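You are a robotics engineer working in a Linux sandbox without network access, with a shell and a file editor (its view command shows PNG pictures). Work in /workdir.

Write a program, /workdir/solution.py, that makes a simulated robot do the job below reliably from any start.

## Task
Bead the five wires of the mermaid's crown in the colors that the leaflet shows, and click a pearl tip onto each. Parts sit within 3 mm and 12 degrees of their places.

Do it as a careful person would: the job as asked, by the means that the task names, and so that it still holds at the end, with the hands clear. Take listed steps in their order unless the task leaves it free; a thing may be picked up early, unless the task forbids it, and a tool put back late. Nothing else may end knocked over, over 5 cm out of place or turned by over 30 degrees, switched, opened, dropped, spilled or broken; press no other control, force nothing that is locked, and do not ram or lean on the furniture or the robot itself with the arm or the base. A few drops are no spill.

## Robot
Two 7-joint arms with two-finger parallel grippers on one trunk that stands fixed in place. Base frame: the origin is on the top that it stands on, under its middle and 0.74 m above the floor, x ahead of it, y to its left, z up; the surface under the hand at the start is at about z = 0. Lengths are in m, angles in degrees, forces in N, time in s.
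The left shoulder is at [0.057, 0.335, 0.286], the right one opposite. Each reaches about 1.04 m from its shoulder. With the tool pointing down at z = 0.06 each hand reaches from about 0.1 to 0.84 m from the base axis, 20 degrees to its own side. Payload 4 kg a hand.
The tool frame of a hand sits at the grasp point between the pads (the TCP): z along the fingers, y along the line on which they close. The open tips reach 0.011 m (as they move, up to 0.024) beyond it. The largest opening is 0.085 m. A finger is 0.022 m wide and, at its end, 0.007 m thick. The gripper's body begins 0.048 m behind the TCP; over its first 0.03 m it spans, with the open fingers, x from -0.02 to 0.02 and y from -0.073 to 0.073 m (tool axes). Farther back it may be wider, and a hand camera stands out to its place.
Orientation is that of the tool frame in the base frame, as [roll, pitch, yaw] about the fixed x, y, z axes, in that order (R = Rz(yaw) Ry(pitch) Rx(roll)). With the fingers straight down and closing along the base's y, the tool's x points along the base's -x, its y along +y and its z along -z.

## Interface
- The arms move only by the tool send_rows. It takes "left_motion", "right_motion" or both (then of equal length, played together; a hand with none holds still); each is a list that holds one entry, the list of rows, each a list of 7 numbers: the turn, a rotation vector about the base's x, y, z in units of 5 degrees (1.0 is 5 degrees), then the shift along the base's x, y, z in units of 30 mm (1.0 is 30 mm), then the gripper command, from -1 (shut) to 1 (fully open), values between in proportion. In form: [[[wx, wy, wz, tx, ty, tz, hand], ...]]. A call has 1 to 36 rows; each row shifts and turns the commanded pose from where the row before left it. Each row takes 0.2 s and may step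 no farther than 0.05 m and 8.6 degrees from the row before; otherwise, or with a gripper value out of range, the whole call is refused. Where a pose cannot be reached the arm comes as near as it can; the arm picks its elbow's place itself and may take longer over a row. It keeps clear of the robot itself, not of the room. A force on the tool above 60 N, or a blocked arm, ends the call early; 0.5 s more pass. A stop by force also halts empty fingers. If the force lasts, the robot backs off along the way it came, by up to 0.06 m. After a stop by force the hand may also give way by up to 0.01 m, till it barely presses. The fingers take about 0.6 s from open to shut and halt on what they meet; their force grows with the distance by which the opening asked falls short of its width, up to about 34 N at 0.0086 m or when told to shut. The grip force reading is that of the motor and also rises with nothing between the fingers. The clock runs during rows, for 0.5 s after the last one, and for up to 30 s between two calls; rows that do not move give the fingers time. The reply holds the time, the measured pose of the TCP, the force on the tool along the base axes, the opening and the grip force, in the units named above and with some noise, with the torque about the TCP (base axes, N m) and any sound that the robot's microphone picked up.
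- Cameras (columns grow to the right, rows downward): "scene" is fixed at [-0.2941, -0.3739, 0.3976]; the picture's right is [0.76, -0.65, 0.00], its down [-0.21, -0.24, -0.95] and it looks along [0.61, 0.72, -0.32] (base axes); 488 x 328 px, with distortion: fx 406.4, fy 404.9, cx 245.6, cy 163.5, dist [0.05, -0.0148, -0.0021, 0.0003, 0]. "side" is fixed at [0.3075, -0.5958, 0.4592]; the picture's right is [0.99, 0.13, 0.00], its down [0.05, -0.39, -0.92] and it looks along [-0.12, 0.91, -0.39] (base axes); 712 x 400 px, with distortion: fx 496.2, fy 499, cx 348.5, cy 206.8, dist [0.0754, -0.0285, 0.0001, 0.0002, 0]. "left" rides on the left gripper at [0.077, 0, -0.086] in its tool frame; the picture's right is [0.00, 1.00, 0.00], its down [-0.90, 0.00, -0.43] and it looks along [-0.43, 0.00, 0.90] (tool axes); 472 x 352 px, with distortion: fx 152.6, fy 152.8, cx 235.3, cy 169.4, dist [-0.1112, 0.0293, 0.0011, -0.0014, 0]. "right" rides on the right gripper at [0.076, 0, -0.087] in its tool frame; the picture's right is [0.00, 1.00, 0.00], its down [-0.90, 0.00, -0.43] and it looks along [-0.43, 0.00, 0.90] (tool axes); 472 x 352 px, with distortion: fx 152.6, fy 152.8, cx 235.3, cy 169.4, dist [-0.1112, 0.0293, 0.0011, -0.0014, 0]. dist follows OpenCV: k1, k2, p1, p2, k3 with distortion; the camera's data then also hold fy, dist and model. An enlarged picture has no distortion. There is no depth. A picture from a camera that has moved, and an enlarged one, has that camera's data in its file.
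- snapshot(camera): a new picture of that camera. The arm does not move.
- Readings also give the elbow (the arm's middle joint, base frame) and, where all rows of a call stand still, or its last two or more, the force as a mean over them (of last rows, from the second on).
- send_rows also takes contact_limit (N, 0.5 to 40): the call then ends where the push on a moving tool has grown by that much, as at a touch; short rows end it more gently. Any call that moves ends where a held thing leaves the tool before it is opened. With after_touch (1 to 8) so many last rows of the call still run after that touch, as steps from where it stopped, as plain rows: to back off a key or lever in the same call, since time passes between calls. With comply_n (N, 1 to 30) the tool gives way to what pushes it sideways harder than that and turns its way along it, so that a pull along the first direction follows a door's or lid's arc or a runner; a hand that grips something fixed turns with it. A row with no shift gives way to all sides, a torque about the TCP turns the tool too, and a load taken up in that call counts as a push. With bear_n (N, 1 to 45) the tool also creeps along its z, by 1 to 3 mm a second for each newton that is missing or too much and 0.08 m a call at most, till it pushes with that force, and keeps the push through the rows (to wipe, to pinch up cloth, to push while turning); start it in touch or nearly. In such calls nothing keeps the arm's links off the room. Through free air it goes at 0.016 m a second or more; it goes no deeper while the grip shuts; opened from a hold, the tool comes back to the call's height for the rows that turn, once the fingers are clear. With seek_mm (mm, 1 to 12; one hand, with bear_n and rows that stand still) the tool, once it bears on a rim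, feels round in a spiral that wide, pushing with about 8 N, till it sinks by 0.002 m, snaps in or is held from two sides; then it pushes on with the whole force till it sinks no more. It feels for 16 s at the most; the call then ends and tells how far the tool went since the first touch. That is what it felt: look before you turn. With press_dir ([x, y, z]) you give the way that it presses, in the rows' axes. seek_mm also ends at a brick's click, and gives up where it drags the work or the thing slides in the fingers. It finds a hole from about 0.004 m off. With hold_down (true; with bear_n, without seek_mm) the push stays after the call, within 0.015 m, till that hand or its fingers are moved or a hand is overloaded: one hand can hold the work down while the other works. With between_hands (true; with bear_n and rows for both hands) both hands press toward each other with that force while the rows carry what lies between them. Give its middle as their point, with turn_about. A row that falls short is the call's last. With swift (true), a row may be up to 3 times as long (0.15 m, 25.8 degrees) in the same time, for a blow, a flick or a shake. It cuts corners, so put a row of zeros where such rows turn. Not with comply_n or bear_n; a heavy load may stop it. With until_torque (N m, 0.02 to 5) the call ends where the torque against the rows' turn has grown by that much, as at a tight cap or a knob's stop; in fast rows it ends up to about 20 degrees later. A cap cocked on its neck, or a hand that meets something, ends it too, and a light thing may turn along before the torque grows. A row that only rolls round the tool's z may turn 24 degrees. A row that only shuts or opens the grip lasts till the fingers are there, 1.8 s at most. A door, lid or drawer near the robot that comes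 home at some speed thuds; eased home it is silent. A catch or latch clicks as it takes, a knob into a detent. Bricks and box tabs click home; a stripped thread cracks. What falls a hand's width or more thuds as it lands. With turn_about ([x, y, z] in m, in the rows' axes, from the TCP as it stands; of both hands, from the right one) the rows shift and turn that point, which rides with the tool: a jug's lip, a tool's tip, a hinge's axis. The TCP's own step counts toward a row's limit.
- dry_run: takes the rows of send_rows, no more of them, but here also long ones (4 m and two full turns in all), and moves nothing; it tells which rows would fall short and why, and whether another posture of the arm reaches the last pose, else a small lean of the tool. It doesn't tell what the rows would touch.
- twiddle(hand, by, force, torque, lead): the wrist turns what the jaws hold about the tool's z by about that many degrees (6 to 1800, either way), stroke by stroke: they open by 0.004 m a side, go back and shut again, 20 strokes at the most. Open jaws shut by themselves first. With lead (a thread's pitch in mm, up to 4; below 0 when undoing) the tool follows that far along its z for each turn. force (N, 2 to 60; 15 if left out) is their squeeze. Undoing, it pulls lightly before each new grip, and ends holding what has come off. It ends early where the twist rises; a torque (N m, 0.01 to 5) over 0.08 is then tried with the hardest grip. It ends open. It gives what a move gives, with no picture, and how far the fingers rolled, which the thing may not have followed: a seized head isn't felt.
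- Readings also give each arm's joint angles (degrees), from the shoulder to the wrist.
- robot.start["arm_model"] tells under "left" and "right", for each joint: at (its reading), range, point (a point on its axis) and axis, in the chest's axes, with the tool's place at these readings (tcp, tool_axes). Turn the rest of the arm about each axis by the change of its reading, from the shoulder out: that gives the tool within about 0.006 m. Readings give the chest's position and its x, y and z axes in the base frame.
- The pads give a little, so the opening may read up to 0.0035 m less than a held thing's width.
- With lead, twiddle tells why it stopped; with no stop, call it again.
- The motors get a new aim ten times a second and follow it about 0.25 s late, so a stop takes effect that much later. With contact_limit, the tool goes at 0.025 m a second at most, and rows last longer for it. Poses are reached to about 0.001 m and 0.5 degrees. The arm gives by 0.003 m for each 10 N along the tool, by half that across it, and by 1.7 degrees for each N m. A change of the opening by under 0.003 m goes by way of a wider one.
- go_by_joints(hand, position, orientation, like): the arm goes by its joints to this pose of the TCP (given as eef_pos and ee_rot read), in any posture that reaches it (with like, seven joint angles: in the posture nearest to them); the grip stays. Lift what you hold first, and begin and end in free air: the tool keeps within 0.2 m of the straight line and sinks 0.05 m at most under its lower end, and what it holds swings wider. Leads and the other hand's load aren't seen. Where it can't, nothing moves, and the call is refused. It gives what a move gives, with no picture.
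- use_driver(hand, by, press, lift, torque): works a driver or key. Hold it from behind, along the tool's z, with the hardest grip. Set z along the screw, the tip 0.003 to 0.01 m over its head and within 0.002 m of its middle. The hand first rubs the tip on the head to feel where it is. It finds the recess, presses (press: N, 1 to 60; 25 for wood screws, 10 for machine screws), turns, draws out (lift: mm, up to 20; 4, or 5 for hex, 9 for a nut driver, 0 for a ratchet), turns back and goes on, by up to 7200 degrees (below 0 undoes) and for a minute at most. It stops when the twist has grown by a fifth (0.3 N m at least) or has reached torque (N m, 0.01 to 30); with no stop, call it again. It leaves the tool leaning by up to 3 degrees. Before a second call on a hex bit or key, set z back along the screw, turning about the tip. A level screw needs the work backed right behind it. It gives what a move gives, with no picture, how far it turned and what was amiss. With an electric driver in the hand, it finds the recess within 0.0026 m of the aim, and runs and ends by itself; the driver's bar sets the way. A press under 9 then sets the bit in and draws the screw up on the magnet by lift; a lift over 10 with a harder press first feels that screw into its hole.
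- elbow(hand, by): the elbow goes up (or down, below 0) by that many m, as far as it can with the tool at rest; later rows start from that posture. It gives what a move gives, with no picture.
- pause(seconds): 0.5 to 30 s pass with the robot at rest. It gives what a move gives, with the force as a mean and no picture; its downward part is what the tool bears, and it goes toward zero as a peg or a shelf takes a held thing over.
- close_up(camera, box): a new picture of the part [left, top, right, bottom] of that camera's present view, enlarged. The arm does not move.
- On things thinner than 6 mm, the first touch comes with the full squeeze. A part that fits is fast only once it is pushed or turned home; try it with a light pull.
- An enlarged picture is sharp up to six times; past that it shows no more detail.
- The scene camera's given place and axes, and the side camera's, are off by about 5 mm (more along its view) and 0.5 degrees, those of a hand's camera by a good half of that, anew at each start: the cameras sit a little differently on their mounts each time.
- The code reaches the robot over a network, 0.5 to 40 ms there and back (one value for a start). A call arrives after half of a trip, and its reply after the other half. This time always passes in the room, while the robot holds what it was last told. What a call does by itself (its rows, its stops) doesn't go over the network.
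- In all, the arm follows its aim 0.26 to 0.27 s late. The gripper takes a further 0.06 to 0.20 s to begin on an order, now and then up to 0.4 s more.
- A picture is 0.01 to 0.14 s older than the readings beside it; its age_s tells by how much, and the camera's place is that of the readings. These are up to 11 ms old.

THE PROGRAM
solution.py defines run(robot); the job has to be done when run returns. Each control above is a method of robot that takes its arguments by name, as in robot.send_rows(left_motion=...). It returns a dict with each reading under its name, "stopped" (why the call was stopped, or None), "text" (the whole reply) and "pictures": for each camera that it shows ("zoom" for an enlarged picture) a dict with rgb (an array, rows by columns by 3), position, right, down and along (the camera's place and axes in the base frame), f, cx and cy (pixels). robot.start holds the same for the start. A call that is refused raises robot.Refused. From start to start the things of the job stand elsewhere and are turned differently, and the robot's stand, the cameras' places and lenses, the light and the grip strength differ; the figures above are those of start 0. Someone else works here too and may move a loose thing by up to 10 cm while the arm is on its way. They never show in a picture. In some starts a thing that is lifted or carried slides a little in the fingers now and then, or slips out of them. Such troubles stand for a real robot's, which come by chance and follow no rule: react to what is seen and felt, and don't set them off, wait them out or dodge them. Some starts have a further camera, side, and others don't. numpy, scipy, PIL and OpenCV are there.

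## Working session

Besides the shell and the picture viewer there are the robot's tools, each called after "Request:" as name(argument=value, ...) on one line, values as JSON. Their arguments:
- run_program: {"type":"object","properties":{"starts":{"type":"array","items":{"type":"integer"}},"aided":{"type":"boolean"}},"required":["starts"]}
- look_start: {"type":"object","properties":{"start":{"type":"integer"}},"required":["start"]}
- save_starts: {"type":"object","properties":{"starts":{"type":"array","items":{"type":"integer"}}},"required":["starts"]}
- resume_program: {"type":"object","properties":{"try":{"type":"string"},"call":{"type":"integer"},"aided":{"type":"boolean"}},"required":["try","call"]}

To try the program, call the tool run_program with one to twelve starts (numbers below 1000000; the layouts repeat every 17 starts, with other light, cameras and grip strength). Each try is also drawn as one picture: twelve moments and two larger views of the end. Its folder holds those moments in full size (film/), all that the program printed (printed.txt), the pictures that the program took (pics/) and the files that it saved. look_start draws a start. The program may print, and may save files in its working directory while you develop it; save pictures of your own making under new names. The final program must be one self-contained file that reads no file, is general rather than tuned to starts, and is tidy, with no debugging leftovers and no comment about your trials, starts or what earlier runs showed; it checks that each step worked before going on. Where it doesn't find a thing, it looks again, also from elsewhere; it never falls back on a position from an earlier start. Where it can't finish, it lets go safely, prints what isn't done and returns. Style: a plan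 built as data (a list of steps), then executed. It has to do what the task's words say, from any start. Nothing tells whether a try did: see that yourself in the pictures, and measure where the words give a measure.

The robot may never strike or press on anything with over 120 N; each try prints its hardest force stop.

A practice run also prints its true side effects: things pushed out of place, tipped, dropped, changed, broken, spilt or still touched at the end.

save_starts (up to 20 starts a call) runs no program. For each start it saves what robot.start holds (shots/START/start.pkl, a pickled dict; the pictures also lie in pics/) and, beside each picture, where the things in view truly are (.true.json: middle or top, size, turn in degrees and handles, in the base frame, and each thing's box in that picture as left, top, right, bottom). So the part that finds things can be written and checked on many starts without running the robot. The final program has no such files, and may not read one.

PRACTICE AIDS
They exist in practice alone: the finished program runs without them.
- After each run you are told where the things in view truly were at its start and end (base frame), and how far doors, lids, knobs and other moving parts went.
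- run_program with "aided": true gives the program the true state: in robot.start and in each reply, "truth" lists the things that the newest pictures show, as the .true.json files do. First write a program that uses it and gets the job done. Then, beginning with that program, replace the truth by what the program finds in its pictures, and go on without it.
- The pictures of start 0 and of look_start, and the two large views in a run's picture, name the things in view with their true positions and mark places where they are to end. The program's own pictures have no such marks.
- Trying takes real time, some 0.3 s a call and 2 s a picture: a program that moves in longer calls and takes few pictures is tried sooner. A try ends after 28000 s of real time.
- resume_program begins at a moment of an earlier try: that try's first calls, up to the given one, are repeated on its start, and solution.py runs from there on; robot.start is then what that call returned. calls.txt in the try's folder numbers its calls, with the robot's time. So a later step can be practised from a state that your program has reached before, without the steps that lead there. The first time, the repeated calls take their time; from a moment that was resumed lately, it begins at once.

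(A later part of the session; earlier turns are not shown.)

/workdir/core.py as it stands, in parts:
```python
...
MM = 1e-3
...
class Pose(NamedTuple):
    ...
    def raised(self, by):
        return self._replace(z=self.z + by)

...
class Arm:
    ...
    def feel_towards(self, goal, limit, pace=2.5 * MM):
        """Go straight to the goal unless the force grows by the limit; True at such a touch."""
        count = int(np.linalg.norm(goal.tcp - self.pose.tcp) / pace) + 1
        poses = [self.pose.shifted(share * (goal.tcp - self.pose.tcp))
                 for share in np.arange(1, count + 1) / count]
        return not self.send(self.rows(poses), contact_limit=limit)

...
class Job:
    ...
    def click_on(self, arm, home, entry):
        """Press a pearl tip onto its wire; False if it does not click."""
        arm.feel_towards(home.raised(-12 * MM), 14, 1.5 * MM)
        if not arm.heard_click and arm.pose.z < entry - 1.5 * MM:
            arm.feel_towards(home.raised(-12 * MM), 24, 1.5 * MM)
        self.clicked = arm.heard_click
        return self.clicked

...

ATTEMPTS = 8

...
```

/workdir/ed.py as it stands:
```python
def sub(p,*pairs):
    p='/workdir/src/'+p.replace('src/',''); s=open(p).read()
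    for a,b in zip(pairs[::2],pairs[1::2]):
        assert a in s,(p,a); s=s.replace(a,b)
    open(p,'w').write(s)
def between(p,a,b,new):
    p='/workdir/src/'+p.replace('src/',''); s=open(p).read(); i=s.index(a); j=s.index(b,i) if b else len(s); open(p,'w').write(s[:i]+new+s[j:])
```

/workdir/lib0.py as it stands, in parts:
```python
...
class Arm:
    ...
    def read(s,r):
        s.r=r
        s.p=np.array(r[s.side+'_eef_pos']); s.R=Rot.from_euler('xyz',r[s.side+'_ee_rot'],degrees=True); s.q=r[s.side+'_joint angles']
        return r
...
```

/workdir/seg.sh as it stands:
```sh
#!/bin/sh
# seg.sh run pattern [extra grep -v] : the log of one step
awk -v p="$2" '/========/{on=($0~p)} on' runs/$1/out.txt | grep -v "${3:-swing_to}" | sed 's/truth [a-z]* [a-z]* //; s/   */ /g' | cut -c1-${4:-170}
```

Request:
run_program(starts=[45,58,53,54,55,56,57,59,63,65], aided=true)

```text
start 45: the program ran to its end; ended at 878 s after 592 calls; force stops 0; side effects: none; picture: runs/019_start45/film.png
truly, at the start (base frame, m): purple bead middle [0.288, 0.05, 0.012], turned 135.0 degrees; teal bead middle [0.426, 0.564, 0.008], turned 149.0 degrees; yellow bead middle [0.07, 0.076, 0.005], turned 46.0 degrees; purple bead middle [0.179, -0.069, 0.007], turned -94.0 degrees; yellow bead middle [0.301, 0.573, 0.005], turned -76.0 degrees; teal bead middle [0.29, 0.378, 0.013], turned -61.0 degrees; yellow bead middle [0.127, 0.156, 0.005], turned -13.0 degrees; pink bead middle [0.219, 0.165, 0.006], turned 117.0 degrees; teal bead middle [0.48, -0.085, 0.008], turned -75.0 degrees; yellow bead middle [0.215, 0.264, 0.005], turned -77.0 degrees; purple bead middle [0.201, 0.468, 0.007], turned -89.0 degrees; purple bead middle [0.242, 0.293, 0.007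], turned -120.0 degrees; pearl tip middle [0.192, 0.295, 0.009], turned 43.0 degrees; pearl tip middle [0.388, 0.423, 0.014], turned -108.0 degrees; pearl tip middle [0.44, 0.403, 0.014], turned -43.0 degrees; pearl tip middle [0.361, 0.038, 0.014], turned -32.0 degrees
truly, at the end (base frame, m): purple bead middle [0.305, 0.169, 0.047], turned 177.0 degrees; teal bead middle [0.275, 0.224, 0.058], turned 180.0 degrees; purple bead middle [0.281, 0.191, 0.073], turned -74.0 degrees; yellow bead middle [0.275, 0.224, 0.071], turned -75.0 degrees; teal bead middle [0.29, 0.253, 0.048], turned -61.0 degrees; yellow bead middle [0.275, 0.224, 0.045], turned -11.0 degrees; pink bead middle [0.275, 0.224, 0.082], turned 115.0 degrees; teal bead middle [0.28, 0.192, 0.048], turned -76.0 degrees; yellow bead middle [0.281, 0.192, 0.061], turned -3.0 degrees; purple bead middle [0.319, 0.267, 0.047], turned -119.0 degrees; purple bead middle [0.29, 0.253, 0.073], turned -120.0 degrees; pearl tip middle [0.281, 0.191, 0.089], turned 117.0 degrees; pearl tip middle [0.29, 0.253, 0.089], turned -153.0 degrees; pearl tip middle [0.275, 0.224, 0.096], turned -74.0 degrees; pearl tip middle [0.32, 0.267, 0.063], turned -32.0 degrees; pearl tip middle [0.306, 0.169, 0.063], turned 97.0 degrees
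Mishap in 'mount a purple bead on wire 1': the purple bead has slipped from the fingertips.
Mishap in 'mount a purple bead on wire 1': the purple bead has slipped from the fingertips.
Mishap in 'mount a purple bead on wire 1': the purple bead is not where it was.
Mishap in 'mount a purple bead on wire 1': the purple bead has slipped from the fingertips.
Mishap in 'mount a purple bead on wire 5': the purple bead has been moved.
The crown is finished.

start 58: the program ran to its end; ended at 906 s after 552 calls; force stops 0; side effects: none; picture: runs/019_start58/film.png
truly, at the start (base frame, m): purple bead middle [0.253, -0.358, 0.007], turned 146.0 degrees; teal bead middle [0.215, 0.053, 0.008], turned 149.0 degrees; yellow bead middle [0.188, 0.005, 0.005], turned 48.0 degrees; purple bead middle [0.148, -0.015, 0.007], turned 84.0 degrees; yellow bead middle [0.524, 0.214, 0.005], turned 128.0 degrees; teal bead middle [0.305, 0.035, 0.008], turned 162.0 degrees; yellow bead middle [0.178, -0.048, 0.005], turned -20.0 degrees; pink bead middle [0.137, -0.348, 0.006], turned 155.0 degrees; teal bead middle [0.13, -0.06, 0.008], turned -4.0 degrees; yellow bead middle [0.319, -0.299, 0.01], turned -164.0 degrees; purple bead middle [0.129, 0.16, 0.007], turned 179.0 degrees; purple bead middle [0.123, -0.14, 0.007], turned 95.0 degrees; pearl tip middle [0.102, 0.044, 0.009], turned 126.0 degrees; pearl tip middle [0.242, 0.017, 0.009], turned -29.0 degrees; pearl tip middle [0.362, 0.034, 0.007], turned 173.0 degrees; pearl tip middle [0.443, -0.326, 0.009], turned 143.0 degrees
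truly, at the end (base frame, m): purple bead middle [0.321, -0.018, 0.047], turned 106.0 degrees; teal bead middle [0.291, -0.031, 0.048], turned 73.0 degrees; yellow bead middle [0.275, -0.06, 0.045], turned 16.0 degrees; purple bead middle [0.282, -0.092, 0.073], turned 90.0 degrees; yellow bead middle [0.275, -0.06, 0.071], turned 36.0 degrees; teal bead middle [0.275, -0.06, 0.058], turned 46.0 degrees; yellow bead middle [0.291, -0.03, 0.061], turned -22.0 degrees; pink bead middle [0.275, -0.06, 0.082], turned 108.0 degrees; teal bead middle [0.282, -0.093, 0.048], turned -3.0 degrees; yellow bead middle [0.282, -0.092, 0.061], turned -88.0 degrees; purple bead middle [0.306, -0.115, 0.047], turned 120.0 degrees; purple bead middle [0.291, -0.03, 0.073], turned 95.0 degrees; pearl tip middle [0.291, -0.031, 0.089], turned 125.0 degrees; pearl tip middle [0.276, -0.06, 0.096], turned -46.0 degrees; pearl tip middle [0.307, -0.115, 0.063], turned 131.0 degrees; pearl tip middle [0.282, -0.093, 0.089], turned 171.0 degrees
The crown is finished.

start 53: the program ran to its end; ended at 738 s after 500 calls; force stops 0; side effects: none; picture: runs/019_start53/film.png
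truly, at the start (base frame, m): purple bead middle [0.125, -0.11, 0.007], turned 52.0 degrees; teal bead middle [0.509, 0.505, 0.008], turned -95.0 degrees; yellow bead middle [0.461, -0.103, 0.005], turned 30.0 degrees; purple bead middle [0.345, -0.052, 0.012], turned 95.0 degrees; yellow bead middle [0.173, 0.397, 0.005], turned -42.0 degrees; teal bead middle [0.152, 0.177, 0.008], turned -73.0 degrees; yellow bead middle [0.088, 0.035, 0.005], turned 72.0 degrees; pink bead middle [0.371, -0.021, 0.011], turned -29.0 degrees; teal bead middle [0.14, 0.027, 0.008], turned 122.0 degrees; yellow bead middle [0.17, 0.122, 0.005], turned -117.0 degrees; purple bead middle [0.204, 0.424, 0.007], turned 117.0 degrees; purple bead middle [0.267, 0.576, 0.007], turned -148.0 degrees; pearl tip middle [0.17, 0.491, 0.009], turned -68.0 degrees; pearl tip middle [0.145, 0.364, 0.009], turned 32.0 degrees; pearl tip middle [0.445, 0.449, 0.014], turned -71.0 degrees; pearl tip middle [0.145, -0.055, 0.009], turned -90.0 degrees
truly, at the end (base frame, m): purple bead middle [0.323, 0.265, 0.047], turned 110.0 degrees; teal bead middle [0.277, 0.223, 0.058], turned -82.0 degrees; yellow bead middle [0.277, 0.223, 0.071], turned 29.0 degrees; purple bead middle [0.306, 0.168, 0.047], turned 155.0 degrees; yellow bead middle [0.282, 0.191, 0.061], turned -88.0 degrees; teal bead middle [0.282, 0.191, 0.048], turned -74.0 degrees; yellow bead middle [0.277, 0.224, 0.045], turned 56.0 degrees; pink bead middle [0.277, 0.223, 0.082], turned -31.0 degrees; teal bead middle [0.294, 0.252, 0.048], turned -177.0 degrees; yellow bead middle [0.293, 0.252, 0.061], turned -118.0 degrees; purple bead middle [0.294, 0.253, 0.073], turned 116.0 degrees; purple bead middle [0.283, 0.191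, 0.073], turned 120.0 degrees; pearl tip middle [0.277, 0.223, 0.096], turned -114.0 degrees; pearl tip middle [0.293, 0.252, 0.089], turned 31.0 degrees; pearl tip middle [0.324, 0.265, 0.063], turned -87.0 degrees; pearl tip middle [0.307, 0.168, 0.063], turned -61.0 degrees
Mishap in 'mount a purple bead on wire 2': the purple bead has been moved.
The crown is finished.

start 54: the program ran to its end; ended at 703 s after 490 calls; force stops 0; side effects: none; picture: runs/019_start54/film.png
truly, at the start (base frame, m): purple bead middle [0.123, 0.029, 0.007], turned -140.0 degrees; teal bead middle [0.237, 0.302, 0.008], turned -67.0 degrees; yellow bead middle [0.216, 0.221, 0.005], turned -156.0 degrees; purple bead middle [0.49, -0.12, 0.007], turned 135.0 degrees; yellow bead middle [0.296, 0.403, 0.007], turned -136.0 degrees; teal bead middle [0.187, 0.127, 0.008], turned 87.0 degrees; yellow bead middle [0.186, 0.048, 0.005], turned -95.0 degrees; pink bead middle [0.429, -0.13, 0.006], turned -37.0 degrees; teal bead middle [0.27, 0.358, 0.008], turned -23.0 degrees; yellow bead middle [0.306, 0.239, 0.005], turned -37.0 degrees; purple bead middle [0.436, 0.354, 0.012], turned 89.0 degrees; purple bead middle [0.481, 0.522, 0.007], turned -125.0 degrees; pearl tip middle [0.417, 0.444, 0.014], turned 128.0 degrees; pearl tip middle [0.326, 0.314, 0.014], turned 81.0 degrees; pearl tip middle [0.554, 0.432, 0.009], turned 36.0 degrees; pearl tip middle [0.143, -0.002, 0.009], turned -131.0 degrees
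truly, at the end (base frame, m): purple bead middle [0.359, 0.231, 0.047], turned -95.0 degrees; teal bead middle [0.318, 0.155, 0.048], turned -32.0 degrees; yellow bead middle [0.312, 0.189, 0.045], turned -158.0 degrees; purple bead middle [0.341, 0.133, 0.047], turned 161.0 degrees; yellow bead middle [0.313, 0.188, 0.071], turned 175.0 degrees; teal bead middle [0.328, 0.218, 0.048], turned 70.0 degrees; yellow bead middle [0.329, 0.217, 0.061], turned -97.0 degrees; pink bead middle [0.312, 0.188, 0.082], turned -6.0 degrees; teal bead middle [0.312, 0.189, 0.058], turned -25.0 degrees; yellow bead middle [0.318, 0.155, 0.061], turned -80.0 degrees; purple bead middle [0.329, 0.217, 0.073], turned 83.0 degrees; purple bead middle [0.317, 0.155, 0.073], turned 179.0 degrees; pearl tip middle [0.328, 0.218, 0.088], turned 71.0 degrees; pearl tip middle [0.359, 0.23, 0.063], turned 95.0 degrees; pearl tip middle [0.312, 0.189, 0.096], turned -9.0 degrees; pearl tip middle [0.342, 0.133, 0.063], turned -131.0 degrees
Mishap in 'mount a teal bead on wire 4': the teal bead is not where it was.
The crown is finished.

start 55: the program ran to its end; ended at 708 s after 487 calls; force stops 0; side effects: none; picture: runs/019_start55/film.png
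truly, at the start (base frame, m): purple bead middle [0.2, -0.155, 0.007], turned -53.0 degrees; teal bead middle [0.458, 0.249, 0.008], turned -137.0 degrees; yellow bead middle [0.369, -0.38, 0.005], turned -69.0 degrees; purple bead middle [0.035, -0.199, 0.007], turned 28.0 degrees; yellow bead middle [0.136, 0.072, 0.005], turned -65.0 degrees; teal bead middle [0.253, 0.013, 0.008], turned 95.0 degrees; yellow bead middle [0.182, -0.071, 0.005], turned 40.0 degrees; pink bead middle [0.178, -0.006, 0.006], turned 28.0 degrees; teal bead middle [0.151, -0.109, 0.008], turned 154.0 degrees; yellow bead middle [0.097, -0.114, 0.005], turned 129.0 degrees; purple bead middle [0.45, 0.175, 0.012], turned 134.0 degrees; purple bead middle [0.242, 0.21, 0.007], turned -146.0 degrees; pearl tip middle [0.49, 0.223, 0.009], turned -94.0 degrees; pearl tip middle [0.211, 0.263, 0.009], turned 46.0 degrees; pearl tip middle [0.335, 0.229, 0.009], turned 28.0 degrees; pearl tip middle [0.137, -0.156, 0.009], turned 90.0 degrees
truly, at the end (base frame, m): purple bead middle [0.291, -0.029, 0.073], turned -52.0 degrees; teal bead middle [0.276, -0.06, 0.058], turned 135.0 degrees; yellow bead middle [0.277, -0.06, 0.071], turned -54.0 degrees; purple bead middle [0.32, -0.016, 0.047], turned 28.0 degrees; yellow bead middle [0.291, -0.03, 0.061], turned -52.0 degrees; teal bead middle [0.282, -0.092, 0.048], turned 95.0 degrees; yellow bead middle [0.282, -0.092, 0.061], turned 39.0 degrees; pink bead middle [0.276, -0.061, 0.082], turned 30.0 degrees; teal bead middle [0.291, -0.03, 0.048], turned 139.0 degrees; yellow bead middle [0.277, -0.06, 0.045], turned 114.0 degrees; purple bead middle [0.282, -0.092, 0.073], turned 151.0 degrees; purple bead middle [0.308, -0.114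, 0.047], turned -161.0 degrees; pearl tip middle [0.276, -0.06, 0.096], turned -92.0 degrees; pearl tip middle [0.291, -0.03, 0.089], turned 49.0 degrees; pearl tip middle [0.308, -0.114, 0.063], turned -47.0 degrees; pearl tip middle [0.321, -0.016, 0.063], turned 167.0 degrees
The crown is finished.

start 56: the program ran to its end; ended at 702 s after 488 calls; force stops 0; side effects: none; picture: runs/019_start56/film.png
truly, at the start (base frame, m): purple bead middle [0.361, -0.287, 0.012], turned 173.0 degrees; teal bead middle [0.38, 0.055, 0.013], turned -84.0 degrees; yellow bead middle [0.131, -0.2, 0.005], turned 103.0 degrees; purple bead middle [0.112, -0.133, 0.007], turned -21.0 degrees; yellow bead middle [0.176, 0.176, 0.005], turned 95.0 degrees; teal bead middle [0.336, 0.266, 0.008], turned 23.0 degrees; yellow bead middle [0.162, -0.053, 0.005], turned 154.0 degrees; pink bead middle [0.243, 0.017, 0.006], turned 52.0 degrees; teal bead middle [0.174, 0.025, 0.008], turned -150.0 degrees; yellow bead middle [0.312, -0.381, 0.005], turned 84.0 degrees; purple bead middle [0.236, 0.22, 0.007], turned 48.0 degrees; purple bead middle [0.209, 0.041, 0.007], turned 98.0 degrees; pearl tip middle [0.34, 0.163, 0.014], turned 52.0 degrees; pearl tip middle [0.447, 0.178, 0.014], turned -106.0 degrees; pearl tip middle [0.166, 0.093, 0.009], turned -29.0 degrees; pearl tip middle [0.206, -0.13, 0.009], turned -77.0 degrees
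truly, at the end (base frame, m): purple bead middle [0.304, -0.112, 0.047], turned 152.0 degrees; teal bead middle [0.281, -0.088, 0.048], turned -74.0 degrees; yellow bead middle [0.281, -0.088, 0.061], turned 100.0 degrees; purple bead middle [0.324, -0.015, 0.047], turned -39.0 degrees; yellow bead middle [0.277, -0.055, 0.071], turned 92.0 degrees; teal bead middle [0.277, -0.055, 0.058], turned 20.0 degrees; yellow bead middle [0.294, -0.026, 0.061], turned 150.0 degrees; pink bead middle [0.277, -0.055, 0.082], turned 34.0 degrees; teal bead middle [0.294, -0.026, 0.048], turned -154.0 degrees; yellow bead middle [0.277, -0.055, 0.045], turned 141.0 degrees; purple bead middle [0.294, -0.026, 0.073], turned 133.0 degrees; purple bead middle [0.281, -0.088, 0.073], turned 111.0 degrees; pearl tip middle [0.325, -0.015, 0.063], turned 50.0 degrees; pearl tip middle [0.294, -0.027, 0.089], turned -105.0 degrees; pearl tip middle [0.281, -0.088, 0.089], turned -9.0 degrees; pearl tip middle [0.277, -0.055, 0.097], turned -77.0 degrees
Mishap in 'mount a yellow bead on wire 3': the yellow bead has been moved.
The crown is finished.

start 57: the program ran to its end; ended at 824 s after 543 calls; force stops 0; side effects: none; picture: runs/019_start57/film.png
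truly, at the start (base frame, m): purple bead middle [0.158, -0.057, 0.007], turned -90.0 degrees; teal bead middle [0.414, 0.397, 0.013], turned -117.0 degrees; yellow bead middle [0.23, 0.202, 0.005], turned 52.0 degrees; purple bead middle [0.14, 0.105, 0.007], turned -104.0 degrees; yellow bead middle [0.107, 0.499, 0.005], turned 68.0 degrees; teal bead middle [0.469, 0.415, 0.013], turned 125.0 degrees; yellow bead middle [0.191, 0.162, 0.005], turned -16.0 degrees; pink bead middle [0.161, 0.317, 0.006], turned -3.0 degrees; teal bead middle [0.385, -0.107, 0.008], turned -85.0 degrees; yellow bead middle [0.114, -0.032, 0.005], turned -141.0 degrees; purple bead middle [0.212, 0.318, 0.007], turned 92.0 degrees; purple bead middle [0.244, 0.289, 0.007], turned 53.0 degrees; pearl tip middle [0.1, 0.201, 0.009], turned 95.0 degrees; pearl tip middle [0.207, 0.511, 0.009], turned 153.0 degrees; pearl tip middle [0.424, 0.554, 0.009], turned 78.0 degrees; pearl tip middle [0.381, -0.06, 0.014], turned -77.0 degrees
truly, at the end (base frame, m): purple bead middle [0.321, 0.267, 0.047], turned -99.0 degrees; teal bead middle [0.276, 0.224, 0.058], turned -107.0 degrees; yellow bead middle [0.281, 0.19, 0.061], turned 87.0 degrees; purple bead middle [0.291, 0.253, 0.073], turned -98.0 degrees; yellow bead middle [0.276, 0.224, 0.071], turned 61.0 degrees; teal bead middle [0.281, 0.19, 0.048], turned 52.0 degrees; yellow bead middle [0.291, 0.252, 0.061], turned -14.0 degrees; pink bead middle [0.276, 0.224, 0.082], turned -117.0 degrees; teal bead middle [0.291, 0.253, 0.048], turned -80.0 degrees; yellow bead middle [0.276, 0.224, 0.045], turned -87.0 degrees; purple bead middle [0.306, 0.168, 0.047], turned 145.0 degrees; purple bead middle [0.282, 0.191,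 0.073], turned 40.0 degrees; pearl tip middle [0.306, 0.169, 0.063], turned 96.0 degrees; pearl tip middle [0.275, 0.223, 0.097], turned 166.0 degrees; pearl tip middle [0.291, 0.253, 0.089], turned 49.0 degrees; pearl tip middle [0.321, 0.267, 0.063], turned -63.0 degrees
Mishap in 'mount a pink bead on wire 3': the pink bead has slipped from the fingertips.
The crown is finished.

start 59: the program ran to its end; ended at 977 s after 622 calls; force stops 0; side effects: none; picture: runs/019_start59/film.png
truly, at the start (base frame, m): purple bead middle [0.099, -0.071, 0.007], turned -25.0 degrees; teal bead middle [0.19, 0.353, 0.008], turned -170.0 degrees; yellow bead middle [0.133, 0.254, 0.005], turned -38.0 degrees; purple bead middle [0.269, 0.123, 0.007], turned 55.0 degrees; yellow bead middle [0.182, 0.294, 0.005], turned 42.0 degrees; teal bead middle [0.145, 0.51, 0.008], turned -21.0 degrees; yellow bead middle [0.435, -0.063, 0.005], turned 130.0 degrees; pink bead middle [0.212, 0.037, 0.011], turned 138.0 degrees; teal bead middle [0.135, 0.149, 0.008], turned 35.0 degrees; yellow bead middle [0.218, 0.267, 0.005], turned -84.0 degrees; purple bead middle [0.429, 0.456, 0.012], turned 30.0 degrees; purple bead middle [0.526, 0.47, 0.007], turned 45.0 degrees; pearl tip middle [0.218, 0.322, 0.009], turned -150.0 degrees; pearl tip middle [0.145, 0.446, 0.009], turned 167.0 degrees; pearl tip middle [0.199, 0.166, 0.009], turned -65.0 degrees; pearl tip middle [0.052, 0.158, 0.009], turned -147.0 degrees
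truly, at the end (base frame, m): purple bead middle [0.322, 0.267, 0.047], turned -45.0 degrees; teal bead middle [0.292, 0.253, 0.048], turned -97.0 degrees; yellow bead middle [0.282, 0.192, 0.061], turned -36.0 degrees; purple bead middle [0.308, 0.169, 0.047], turned 84.0 degrees; yellow bead middle [0.292, 0.253, 0.061], turned 59.0 degrees; teal bead middle [0.276, 0.224, 0.058], turned -49.0 degrees; yellow bead middle [0.277, 0.224, 0.045], turned 131.0 degrees; pink bead middle [0.277, 0.224, 0.082], turned 122.0 degrees; teal bead middle [0.283, 0.192, 0.048], turned 33.0 degrees; yellow bead middle [0.277, 0.224, 0.071], turned -69.0 degrees; purple bead middle [0.283, 0.192, 0.073], turned -48.0 degrees; purple bead middle [0.292, 0.253, 0.073], turned 22.0 degrees; pearl tip middle [0.292, 0.253, 0.089], turned -151.0 degrees; pearl tip middle [0.308, 0.169, 0.063], turned 121.0 degrees; pearl tip middle [0.283, 0.191, 0.089], turned -18.0 degrees; pearl tip middle [0.322, 0.267, 0.063], turned -117.0 degrees
Mishap in 'mount a teal bead on wire 3': the teal bead is not where it was.
Mishap in 'mount a pearl tip on wire 2': the pearl tip has slipped from the fingertips.
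The crown is finished.

start 63: the program ran to its end; ended at 779 s after 537 calls; force stops 0; side effects: none; picture: runs/019_start63/film.png
truly, at the start (base frame, m): purple bead middle [0.381, -0.053, 0.012], turned 48.0 degrees; teal bead middle [0.431, 0.43, 0.013], turned 3.0 degrees; yellow bead middle [0.128, 0.118, 0.005], turned -109.0 degrees; purple bead middle [0.419, -0.079, 0.007], turned 45.0 degrees; yellow bead middle [0.28, 0.279, 0.005], turned -10.0 degrees; teal bead middle [0.276, 0.368, 0.013], turned 67.0 degrees; yellow bead middle [0.223, 0.039, 0.01], turned 18.0 degrees; pink bead middle [0.198, 0.174, 0.006], turned -79.0 degrees; teal bead middle [0.158, 0.228, 0.008], turned 33.0 degrees; yellow bead middle [0.411, -0.041, 0.007], turned 48.0 degrees; purple bead middle [0.257, 0.544, 0.007], turned 2.0 degrees; purple bead middle [0.212, 0.263, 0.007], turned -1.0 degrees; pearl tip middle [0.295, 0.459, 0.014], turned 71.0 degrees; pearl tip middle [0.431, 0.362, 0.014], turned -99.0 degrees; pearl tip middle [0.459, 0.555, 0.009], turned 65.0 degrees; pearl tip middle [0.196, 0.305, 0.009], turned 134.0 degrees
truly, at the end (base frame, m): purple bead middle [0.323, 0.266, 0.047], turned 50.0 degrees; teal bead middle [0.277, 0.223, 0.058], turned 18.0 degrees; yellow bead middle [0.293, 0.252, 0.061], turned -109.0 degrees; purple bead middle [0.307, 0.168, 0.047], turned 86.0 degrees; yellow bead middle [0.277, 0.223, 0.071], turned -56.0 degrees; teal bead middle [0.292, 0.252, 0.048], turned 112.0 degrees; yellow bead middle [0.277, 0.223, 0.045], turned 18.0 degrees; pink bead middle [0.277, 0.223, 0.082], turned -78.0 degrees; teal bead middle [0.283, 0.191, 0.048], turned 94.0 degrees; yellow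 bead middle [0.282, 0.19, 0.061], turned 114.0 degrees; purple bead middle [0.283, 0.191, 0.073], turned -88.0 degrees; purple bead middle [0.292, 0.252, 0.073], turned -12.0 degrees; pearl tip middle [0.323, 0.265, 0.063], turned 39.0 degrees; pearl tip middle [0.293, 0.252, 0.089], turned -131.0 degrees; pearl tip middle [0.307, 0.168, 0.063], turned 21.0 degrees; pearl tip middle [0.283, 0.19, 0.089], turned 179.0 degrees
The crown is finished.

start 65: the program ran to its end; ended at 935 s after 612 calls; force stops 0; side effects: none; picture: runs/019_start65/film.png
truly, at the start (base frame, m): purple bead middle [0.163, -0.332, 0.007], turned -104.0 degrees; teal bead middle [0.316, 0.159, 0.013], turned -79.0 degrees; yellow bead middle [0.174, -0.11, 0.005], turned 166.0 degrees; purple bead middle [0.275, -0.252, 0.012], turned 107.0 degrees; yellow bead middle [0.219, 0.009, 0.005], turned 106.0 degrees; teal bead middle [0.34, 0.286, 0.008], turned -161.0 degrees; yellow bead middle [0.097, -0.138, 0.005], turned -89.0 degrees; pink bead middle [0.125, -0.013, 0.006], turned -141.0 degrees; teal bead middle [0.26, -0.324, 0.013], turned -13.0 degrees; yellow bead middle [0.159, -0.18, 0.005], turned 56.0 degrees; purple bead middle [0.528, 0.166, 0.007], turned -141.0 degrees; purple bead middle [0.45, 0.218, 0.007], turned 168.0 degrees; pearl tip middle [0.221, 0.245, 0.009], turned 75.0 degrees; pearl tip middle [0.152, 0.178, 0.009], turned -87.0 degrees; pearl tip middle [0.157, 0.012, 0.009], turned 127.0 degrees; pearl tip middle [0.28, 0.037, 0.009], turned -41.0 degrees
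truly, at the end (base frame, m): purple bead middle [0.322, -0.017, 0.047], turned -148.0 degrees; teal bead middle [0.292, -0.031, 0.048], turned -139.0 degrees; yellow bead middle [0.282, -0.093, 0.061], turned 163.0 degrees; purple bead middle [0.292, -0.03, 0.073], turned 92.0 degrees; yellow bead middle [0.277, -0.06, 0.045], turned 75.0 degrees; teal bead middle [0.282, -0.092, 0.048], turned 152.0 degrees; yellow bead middle [0.292, -0.031, 0.061], turned -86.0 degrees; pink bead middle [0.277, -0.061, 0.082], turned -144.0 degrees; teal bead middle [0.277, -0.06, 0.058], turned -30.0 degrees; yellow bead middle [0.277, -0.06, 0.071], turned 15.0 degrees; purple bead middle [0.307, -0.115, 0.047], turned -163.0 degrees; purple bead middle [0.282, -0.093, 0.073], turned 90.0 degrees; pearl tip middle [0.283, -0.093, 0.089], turned 131.0 degrees; pearl tip middle [0.308, -0.115, 0.063], turned -161.0 degrees; pearl tip middle [0.277, -0.06, 0.096], turned 127.0 degrees; pearl tip middle [0.292, -0.031, 0.089], turned -42.0 degrees
Mishap in 'mount a yellow bead on wire 3': the yellow bead has slipped from the fingertips.
Mishap in 'mount a pearl tip on wire 2': the pearl tip has slipped from the fingertips.
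Mishap in 'mount a pearl tip on wire 3': the pearl tip is not where it was.
The crown is finished.
```

```bash
cd /workdir && cat > t_log.py <<'E'
import sys,re,glob,numpy as np
run=sys.argv[1]
hov=[];on=[];snap=0;
for f in sorted(glob.glob(f'runs/{run}_start*/out.txt')):
    L=open(f).read().split('\n'); s=f.split('/')[1]
    ev=[]
    for i,l in enumerate(L):
        m=re.match(r'\s+seen .* s([\d.]+) off \[(.*?)\]',l)
        if m:
            (on if 'sits_on' in L[i+1] or 'wire' in L[i-1] and 0 else hov).append((float(m[1]),s,i+1))
        if 'draw_off' in l or 'press_home' in l or 'UNCLEAR' in l and 'z48' not in l or 'REFUSED' in l or 'sits_on False' in l or 'lim 24' in l: ev.append(re.sub(r'\s+',' ',l)[:60])
    print(s,L[-2][:75],'| snaps',sum('heard: snap' in l for l in L),'thuds',sum('thud' in l for l in L),'asides',sum('wire=False' in l and ('put down' in l or 'free spot' in l) for l in L),'noroute',sum('NO ROUTE' in l for l in L),'crown',re.findall(r'measure_crown.* s([\d.]+)','\n'.join(L)),ev)
print('hover',len(hov),sorted(hov)[:12]); print('onwire',len(on),sorted(on)[:5])
E
python t_log.py 019; ./seg.sh 019_start45 'purple bead wire 0' 'swing_to\|travel\|survey\|seen' 140 | head -50
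```

```text
019_start45 END calls 592 sim 878.1 wall 1310.1861 cpu 131.7742 MB 146 | snaps 5 thuds 0 asides 3 noroute 1 crown ['0.85', '0.81'] []
019_start53 END calls 500 sim 737.9 wall 1118.258 cpu 87.6638 MB 146 | snaps 5 thuds 0 asides 0 noroute 1 crown ['0.85', '0.80'] []
019_start54 END calls 490 sim 702.8 wall 1117.2188 cpu 83.5657 MB 146 | snaps 5 thuds 0 asides 0 noroute 0 crown ['0.84', '0.80'] ['[350 511s] track_crown UNCLEAR z40 [360.6 182.7] az 170.1 sh']
019_start55 END calls 487 sim 708.4 wall 1106.4605 cpu 83.0894 MB 155 | snaps 5 thuds 0 asides 0 noroute 0 crown ['0.78', '0.84'] []
019_start56 END calls 488 sim 702.4 wall 1098.4607 cpu 80.3753 MB 155 | snaps 5 thuds 0 asides 0 noroute 0 crown ['0.84', '0.85'] []
019_start57 END calls 543 sim 824.5 wall 1289.9889 cpu 97.8031 MB 146 | snaps 5 thuds 1 asides 1 noroute 0 crown ['0.82', '0.75'] ['[388 581s] sits_on False', '[480 721s] feel_towards lim 24 touch False off [ 1.7 -0.1 4.', '[482 723s] draw_off True']
019_start58 END calls 552 sim 906.1 wall 1375.2712 cpu 170.0988 MB 155 | snaps 5 thuds 0 asides 2 noroute 4 crown ['0.81', '0.83'] []
019_start59 END calls 621 sim 977.0 wall 1520.8056 cpu 157.2988 MB 151 | snaps 5 thuds 0 asides 3 noroute 2 crown ['0.81', '0.85'] ['[447 651s] press_home ', '[460 668s] sits_on False', '[525] REFUSED go_by_joints it found no way there; nothing mo', '[612 962s] draw_off True']
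019_start63 END calls 537 sim 778.7 wall 1192.1719 cpu 104.9138 MB 146 | snaps 5 thuds 0 asides 0 noroute 0 crown ['0.87', '0.77'] []
019_start65 END calls 612 sim 935.3 wall 1419.8123 cpu 149.2894 MB 150 | snaps 5 thuds 0 asides 3 noroute 3 crown ['0.78', '0.66', '0.51', '0.78'] ['[339 485s] sits_on False', '[391 596s] draw_off True']
hover 189 [(0.03, '019_start53', 207), (0.03, '019_start56', 90), (0.1, '019_start45', 202), (0.19, '019_start59', 341), (0.2, '019_start57', 292), (0.25, '019_start65', 254), (0.28, '019_start59', 344), (0.3, '019_start65', 251), (0.46, '019_start57', 289), (0.55, '019_start55', 149), (0.57, '019_start54', 120), (0.57, '019_start57', 65)]
onwire 123 [(0.29, '019_start57', 295), (0.31, '019_start59', 347), (0.31, '019_start65', 258), (0.46, '019_start53', 120), (0.52, '019_start57', 137)]
[78 108s] mount ======== purple bead wire 0
[84 116s] measure_part 2 views purple bead at [178.8 -69.2 6.2] ax [0. 0. 1.] s0.69 tilt 0 moved [-0.4 -0.7 -1.8] err [-0.2 -0.2 -0.8]
[86 119s] take_first the purple bead: cost 0.46 (0.179 -0.069 0.025 y75 p0) w25 wire=False
[88 122s] feel_towards lim 4 touch False off [-0.2 0.1 0.3] F[-0.6, 1.1, -0.5] 
[89 124s] set_width 0.0 -> 14.9
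[91 126s] measure_held purple bead at [-0.2 -0.3 19.9] ax [-0.01 -0.03 -1. ] s0.72 change [-0.1 -0.3 -0.1] err [-0.4 0.3 -1.1]
[93] STOP stopped in row 12 (right hand): the held thing left the tool; the commanded pose is now the measured one
[93 129s] recover 
[94 131s] put_aside 
[96 133s] take_first a free spot: cost 2.67 (0.260 0.140 0.027 y60 p0) w25 wire=False
[98 136s] feel_towards lim 3 touch False off [-0.4 -0.1 0.4] F[-0.3, -0.7, 0.9] 
[99 139s] feel_towards lim 3 touch False off [-0.4 0.2 -0. ] F[0.5, 0.9, 0.6] 
[100 140s] set_width 24.9 -> 24.8
[109 148s] mount ======== purple bead wire 0
[115 158s] measure_part 2 views purple bead at [190.9 -61.5 6.2] ax [0. 0. 1.] s0.72 tilt 0 moved [-0.3 -0.6 -1.8] err [-0.1 -0.5 -0.8]
[117 160s] take_first the purple bead: cost 0.45 (0.191 -0.062 0.025 y75 p0) w25 wire=False
[119 163s] feel_towards lim 4 touch False off [-0.2 -0. 0.1] F[-0.7, 0.1, 0.0] 
[120 165s] set_width 0.0 -> 15.1
[121 166s] !! close_on Mishap('the purple bead has slipped from the fingertips')
[121 166s] recover 
[122] STOP stopped in row 2 (right hand): the held thing left the tool; the commanded pose is now the measured one
[122 167s] !! recover Mishap('the right arm was stopped: stopped in row 2 (right hand): the held thing left the tool; the commanded pose is 
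[122 167s] mount ======== purple bead wire 0
[122 167s] put_aside 
[124 170s] take_first a free spot: cost 2.72 (0.180 -0.020 0.026 y60 p0) w25 wire=False
[126 173s] feel_towards lim 3 touch False off [-0.1 0.1 0. ] F[0.5, -0.7, 0.2] 
[127 176s] feel_towards lim 3 touch False off [-0.4 -0.1 -0.1] F[-0.1, -0.2, 0.2] 
[128 177s] set_width 25.0 -> 24.5
[135 184s] measure_part 2 views purple bead at [195.5 -20.9 -1.9] ax [-0.99 0.15 0. ] s0.20 tilt 90 moved [16.8 -0.6 -6.4] err [ 6.5 87.1 -8
[135 184s] !! inspect Mishap('the purple bead is not where it was')
[135 184s] recover 
[140 194s] mount ======== purple bead wire 0
[151 210s] measure_part 2 views purple bead at [ 188.5 -108. 7.4] ax [0. 0. 1.] s0.69 tilt 0 moved [-1.2 0.2 -0.6] err [-0.5 -0. 0.4]
[153 218s] take_first the purple bead: cost 0.61 (0.189 -0.108 0.026 y285 p0) w25 wire=False
[155 221s] feel_towards lim 4 touch False off [ 3. -0.9 -1.5] F[0.3, -0.5, -1.0] 
[156 222s] set_width 0.0 -> 14.7
[158 224s] measure_held purple bead at [-1.8 -0.4 17. ] ax [ 0.01 -0.02 -1. ] s0.65 change [-0.2 -0.4 -0.5] err [0.2 1. 1.6]
[160] STOP stopped in row 15 (left hand): the held thing left the tool; the commanded pose is now the measured one
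[160 228s] recover 
[161 230s] put_aside 
[163 232s] take_first a free spot: cost 2.48 (0.361 0.119 0.024 y330 p0) w25 wire=False
[165 235s] feel_towards lim 3 touch False off [-0.1 0.1 0. ] F[-0.4, -1.3, 0.0] 
[166 237s] feel_towards lim 3 touch True off [-0.9 0.3 1.8] F[-0.9, -0.2, 0.5] 
[168 240s] set_width 24.9 -> 24.5
[177 247s] mount ======== purple bead wire 0
[185 259s] measure_part 2 views purple bead at [201.5 467.6 6.9] ax [0. 0. 1.] s0.76 tilt 0 moved [-1. -0.6 -1.1] err [ 0.5 -0.4 -0.1]
[187 261s] take_first the purple bead: cost 0.95 (0.202 0.468 0.028 y60 p-16) w25 wire=False
[189 264s] feel_towards lim 4 touch False off [ 0.2 -0.2 0.3] F[-0.4, -0.6, 0.3] 
[190 265s] set_width 0.0 -> 14.8
[192 267s] measure_held purple bead at [ 5.7 -0.4 20.2] ax [-0.28 0.02 -0.96] s0.72 change [-0.3 -0.4 -1. ] err [-1. -0.4 1.5]
```

```bash
cd /workdir && f(){ n=$(grep -n "$2" runs/$1/out.txt | head -1 | cut -d: -f1); sed -n "$((n-$3)),$((n+$4))p" runs/$1/out.txt | grep -v 'travel\|swing' | sed 's/truth [a-z]* [a-z]* //; s/   */ /g' | cut -c1-150; echo; }; f 019_start57 'lim 24' 9 10; f 019_start59 'draw_off' 8 8; f 019_start65 'draw_off' 8 8
```

```text
 seen pearl tip at [206.8 510.3 7.2] ax [-0.03 -0.03 1. ] s0.77 off [-0.5 -0.5 -0.9] err [-0.2 -0.7 -1.8]
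[470 705s] feel_towards lim 4 touch False off [-0.1 0.1 0.2] F[-1.0, -0.3, 0.5] 
[471 707s] set_width 0.0 -> 13.2
[473 708s] measure_held pearl tip at [ 2.9 0.4 18.2] ax [-0.13 -0. -0.99] s0.76 change [-0.1 0.4 -0.4] err [ 0.4 -0.3 -0.4]
[475 713s] take_first put down the pearl tip: cost 0.48 (0.277 0.228 0.115 y15 p-7) w21 wire=True
[476 713s] measure_held pearl tip at [ 2.9 0.4 18.2] ax [-0.13 -0. -0.99] s0.82 change [ 0. -0. 0.] err [ 0.1 0. -0.9]
[477 713s] track_crown ok z40 [327.9 214.9] az 167.4 shown 0.70 rel 0.62 moved [ 0.8 -1.3] 0.0
[479 720s] feel_towards lim 14 touch True off [ 3.4 -0. 5.5] F[1.9, 0.8, 2.8] 
[480 721s] feel_towards lim 24 touch False off [ 1.7 -0.1 4.9] F[4.2, 1.3, 16.1] 
[482 723s] track_crown ok z40 [326.1 213.6] az 167.6 shown 0.54 rel 0.45 moved [-1.9 -1.3] 0.1
[482 723s] track_crown UNCLEAR z48 [329.2 216.8] az 167.0 shown 0.49 rel 0.29 moved [1.3 1.9] -0.5
[482 723s] draw_off True
[483 725s] put_on False probe 0.0
[484 725s] measure_held pearl tip at [ 2.7 0.4 17.7] ax [ 0.4 -0.01 -0.92] s0.66 change [-0.2 0. -0.5] err [-1.7 -0.8 -2.4]
[485 725s] track_crown ok z40 [325.8 214.3] az 170.2 shown 0.75 rel 0.44 moved [-2.1 -0.6] 2.8
[487 729s] take_first put down the pearl tip: cost 1.35 (0.270 0.215 0.112 y60 p24) w21 wire=True
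[488 729s] measure_held pearl tip at [ 2.7 0.5 17.7] ax [ 0.4 -0.01 -0.92] s0.66 change [-0. 0. -0.] err [-0.4 -0.6 -3.5]
[489 729s] track_crown ok z40 [324.6 215.6] az 171.4 shown 0.49 rel 0.73 moved [-1.2 1.3] 1.2

[606 956s] take_first put down the pearl tip: cost 1.47 (0.308 0.168 0.081 y330 p-31) w21 wire=True
[607 956s] measure_held pearl tip at [ 6.6 -0.2 17.5] ax [-0.52 0.02 -0.85] s0.59 change [ 0.1 -0.3 0.4] err [-0.2 0.6 -0.7]
[608 956s] track_crown ok z40 [325.7 216.9] az 170.8 shown 0.55 rel 0.63 moved [0.6 0. ] -0.9
[610 961s] feel_towards lim 14 touch True off [ 0.8 -0.5 19.3] F[0.9, 0.4, 0.3] 
[612 962s] track_crown ok z40 [325.9 216.5] az 171.4 shown 0.47 rel 0.65 moved [ 0.2 -0.4] 0.6
[612 962s] track_crown UNCLEAR z48 [324.6 215.2] az -177.6 shown 0.50 rel 0.27 moved [-1.2 -1.7] 11.6
[612 962s] draw_off True
[613 964s] put_on False probe 0.0
[614 964s] measure_held pearl tip at [ 6.6 -0.2 17.5] ax [-0.52 0.01 -0.86] s0.58 change [-0. 0. -0.] err [-0.5 0.7 -0.5]
[615 964s] track_crown ok z40 [325.7 216.3] az 171.3 shown 0.56 rel 0.72 moved [-0. -0.5] 0.5
[617] heard: snap
[617 970s] feel_towards lim 14 touch True off [ 0.3 -0.6 11.2] F[-1.0, -1.0, 0.9] SNAP
[618 971s] set_width 20.8 -> 20.4
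[619 973s] put_on True probe 0.0

[385 591s] take_first put down the purple bead: cost 1.71 (0.296 -0.102 0.089 y330 p-31) w22 wire=True
[386 591s] measure_held purple bead at [-5.1 0.1 20.7] ax [ 0.49 -0.01 0.87] s0.68 change [-0.1 0. -0. ] err [-0.9 -0.1 0.2]
[387 591s] track_crown ok z40 [327.6 -69.7] az 171.7 shown 0.76 rel 0.65 moved [ 0.5 -0.3] -0.0
[389 595s] feel_towards lim 6 touch True off [ 1. -0.1 22. ] F[-0.2, 0.1, 0.6] 
[391 596s] track_crown ok z40 [328. -69.5] az 171.5 shown 0.64 rel 0.64 moved [0.4 0.2] -0.1
[391 596s] track_crown UNCLEAR z48 [329.2 -68.9] az 173.9 shown 0.55 rel 0.27 moved [1.6 0.8] 2.3
[391 596s] draw_off True
[392 599s] put_on False probe 0.0
[393 599s] measure_held purple bead at [-5.1 0.1 20.7] ax [ 0.49 -0.01 0.87] s0.83 change [0. 0. 0.] err [-1.3 0.7 0.4]
[394 599s] track_crown ok z40 [327.6 -69.7] az 171.7 shown 0.76 rel 0.66 moved [0. 0.] -0.0
[396 605s] feel_towards lim 6 touch False off [-0.2 -0.1 0.1] F[0.0, 0.2, -0.3] 
[397 606s] set_width 21.5 -> 22.0
[398 608s] put_on True probe 0.0
 seen purple bead at [283.6 -96. 73.3] ax [-0. -0. 1.] s0.66 off [ 0.4 -1.1 -0. ] err [ 0.6 -0. 0.3]
[399 608s] sits_on True
```

```bash
cd /workdir && python - <<'E'
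from ed import *
sub('h_job.py','''        arm.feel_towards(home.raised(-12 * MM), 14, 1.5 * MM)
        if not arm.heard_click and arm.pose.z < entry - 1.5 * MM:
''','''        arm.feel_towards(home.raised(-8 * MM), 14, 1.5 * MM)
        if not arm.heard_click and home.z - 3 * MM < arm.pose.z < entry - 1.5 * MM:
''')
sub('i_run.py','ATTEMPTS = 8','ATTEMPTS = 12')
E
./mk.sh; sed -n '/^def surface_at/,$p' src/d_things.py | tail -n +8; awk 'length>110{c++} length>100{d++} END{print c,d,NR}' core.py; python -m pyflakes core.py 2>&1 | head; python -m pycodestyle --version
```

```text
# ---------------------------------------------------------------- the leaflet and the wall
# The leaflet's frame lies in the middle of its lower edge, x to its right and y up the page.

PAGE_HALF, PAGE_HEIGHT, PAGE_SLOPE = 0.212, 0.303, 60.0
PANEL, PANEL_CORNER = np.array([0.1015, 0.1313]), np.array([-0.203, 0.0084])
BEAD_PANELS = [(1, 1), (2, 1), (3, 1), (0, 0)]


def leaflet_outline(_eye):
    left, bottom = PANEL_CORNER
    top = bottom + 2 * PANEL[1]
    uprights = [(x, 0, PAGE_HEIGHT) for x in (-PAGE_HALF, PAGE_HALF)]
    uprights += [(left + k * PANEL[0], bottom, top) for k in range(5)]
    return joined([line((x, low, 0), (x, high, 0), 14) for x, low, high in uprights]
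                  + [line((left, y, 0), (-left, y, 0), 20)
                     for y in (0, bottom + PANEL[1], top, PAGE_HEIGHT)])


def find_leaflet(view, crown):
    """The leaflet that leans behind the crown."""
    def leaning(yaw, origin):
        return Frame(origin, turn([0, 0, yaw - 90]) @ turn([PAGE_SLOPE, 0, 0]))

    start = np.array([crown[0] + 0.18, crown[1], 2 * MM])
    shifts = lattice(span(0.09, 4 * MM), span(0.16, 4 * MM), [0.0])
    trials = {yaw: scan([view], leaflet_outline, leaning(yaw, start), shifts) for yaw in span(24, 1.5)}
    yaw = max(trials, key=lambda yaw: trials[yaw][1])
    return refine_leaflet([view], leaning(yaw, start + trials[yaw][0]))


def refine_leaflet(views, leaflet):
    shifts = lattice(span(9 * MM, MM), span(12 * MM, MM), span(3 * MM, 1.5 * MM))
    start = Frame(leaflet.origin + scan(views, leaflet_outline, leaflet, shifts)[0], leaflet.axes)
    return fit(views, leaflet_outline, start, [5 * MM] * 3 + [1.0] * 3, (4, 3, 2, 2))


def panel_points(leaflet, panel, step):
    """The points of a panel's drawing, below its list of parts, as rows of an upright picture."""
    across, up = np.meshgrid(np.arange(0, PANEL[0], step), np.arange(0.1, 0.01, -step))
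    corner = PANEL_CORNER + PANEL * panel
    return leaflet.outer(np.dstack([corner[0] + across, corner[1] + up, np.zeros_like(up)]))


def new_beads(view, leaflet, panel):
    """The beads that a panel draws in full colour, as (distance from its left edge, kind)."""
    step = 0.5 * MM
    drawing = view.sample(view.rgb, view.project(panel_points(leaflet, panel, step)))
    hue, depth = hue_and_depth(drawing, np.percentile(drawing, 75, axis=(0, 1)))
    beads = []
    for kind in BEADS:
        inked = ((abs(wrap(hue - kind.hue)) < 20) & (depth > kind.ink)).astype(np.uint8)
        solid = cv2.morphologyEx(inked, cv2.MORPH_OPEN, np.ones((9, 9), np.uint8))
        _, _, sizes, middles = cv2.connectedComponentsWithStats(solid)
        beads += [(middle[0] * step, kind) for size, middle in zip(sizes[1:], middles[1:])
                  if size[cv2.CC_STAT_AREA] * step ** 2 > (6 * MM) ** 2]
    return sorted(beads, key=lambda bead: bead[0])


def read_pattern(layers):
    """(wire, kind) in the leaflet's order, or None if the beads read do not fill the wires."""
    columns = np.array([place for place, _ in layers[0]])
    if len(columns) != len(WIRE_FEET):
        return None
    pattern = [(int(np.argmin(abs(columns - place))), kind) for layer in layers for place, kind in layer]
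    heights = [sum(kind.height for on, kind in pattern if on == wire) for wire in range(len(columns))]
    return pattern if np.all(abs(WIRE_LENGTHS - WIRE_END - heights) < 3 * MM) else None


def find_wall(view, crown):
    """The long straight edge where the table ends on the left, as a frame with y into the wall."""
    start = np.array([crown[0], crown[1], 0.0])
    shifts = lattice([0.0], np.arange(0.35, 0.8, 3 * MM), [0.0])
    trials = {yaw: scan([view], lambda _eye: line((-0.25, 0, 0), (0.3, 0, 0), 60),
                        Frame(start, turn([0, 0, yaw])), shifts) for yaw in span(20, 0.5)}
    yaw = max(trials, key=lambda yaw: trials[yaw][1])
    return Frame(start + trials[yaw][0], turn([0, 0, yaw])) if trials[yaw][1] > 0.5 else None

11 67 1930
python3.13: No module named pyflakes
python3.13: No module named pycodestyle
```

```bash
cd /workdir && cat > lint.py <<'E'
import ast,re,collections
s=open('core.py').read(); t=ast.parse(s)
use=collections.Counter()
for n in ast.walk(t):
    if isinstance(n,ast.Name) and isinstance(n.ctx,ast.Load): use[n.id]+=1
    if isinstance(n,ast.Attribute) and isinstance(n.ctx,ast.Load): use[n.attr]+=1
    if isinstance(n,ast.Constant) and isinstance(n.value,str): use[n.value]+=1
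for n in ast.walk(t):
    names=[]
    if isinstance(n,(ast.FunctionDef,ast.ClassDef)): names=[n.name]
    if isinstance(n,(ast.Import,ast.ImportFrom)): names=[a.asname or a.name for a in n.names]
    if isinstance(n,ast.Name) and isinstance(n.ctx,ast.Store): names=[n.id]
    if isinstance(n,ast.Attribute) and isinstance(n.ctx,ast.Store): names=[n.attr]
    for x in names:
        if not use[x] and not x.startswith('_'): print('unused',x,n.lineno)
    if isinstance(n,ast.FunctionDef):
        body={m.id for m in ast.walk(n) if isinstance(m,ast.Name) and isinstance(m.ctx,ast.Load)}
        for a in n.args.args:
            if a.arg not in body and a.arg[0]!='_': print('unused arg',n.name,a.arg)
        for m in ast.walk(n):
            if isinstance(m,ast.Name) and isinstance(m.ctx,ast.Store) and m.id not in body and m.id[0]!='_': print('unused local',n.name,m.id)
for i,l in enumerate(s.split('\n'),1):
    if len(l)>108 or l!=l.rstrip(): print(i,len(l),l)
E
python lint.py
```

```text
unused run 1925
unused arg wrist self
unused arg check_hold self
384 109     found = fit([view], outline, max(trials, key=lambda trial: trial[0])[1], [MM, MM, 0, 0, 0, 1], (3, 2, 2))
596 112             if (part.score > 0.39 and in_sight(part.middle) and kind_by_colour(view, part.middle, white) is kind
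752 111             joints = joints + np.degrees(slopes @ np.linalg.solve(slopes.T @ slopes + 1e-5 * np.eye(6), error))
1071 114             if across > 0 and gap(upright(start, rise)) > 0 and gap(upright(goal, sink) + [goal], last_width) > 0:
1106 112         ups = [(legs, joints) for top in self.lofts(arm, arm.pose) for legs in self.hops(arm, arm.pose, top)[:1]
1182 110         seen = [part for floor in floors for part in spot_parts(view, white, floor, partial(in_sight, floor))]
1184 111                 if not (view.shows(view.project(part.middle), 25) and fixed.open_to(eye, part.middle, 6 * MM))]
1294 117         moves = [Move(off + self.effort(arm, pose, 0) + abs(pose.y - arm.shoulder[1]), arm, pose, pose, FULL_OPENING)
1313 110             for x in {usual, *span(9 * MM if rough else 6 * MM, 6 * MM if upright and not rough else 3 * MM)}:
1346 110                 onward[key] = least_cost(self.outlets(move.arm, move.held, wire, move.pose, obstacles, spots))
1349 111         return chain(cheapest_first(moves(False), surcharge), cheapest_first(moves(True), obstacles.tightness))
1412 111                   + min(effort(spot, arm) for arm in self.room.arms), spot) for spot in self.room.free_spots()]
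1538 114             pose = Pose.placing(between_pads + far * sight, middle, bearing(middle - arm.shoulder) + twist, pitch)
1585 112                 views = [self.left.look(panel_points(leaflet, panel, 0.01).mean((0, 1)), 4.0) if aside else view
1601 113             if tile[1] < 0 and not (self.right.calibrated or self.calibrate(self.right, self.room.crown.origin)):
```

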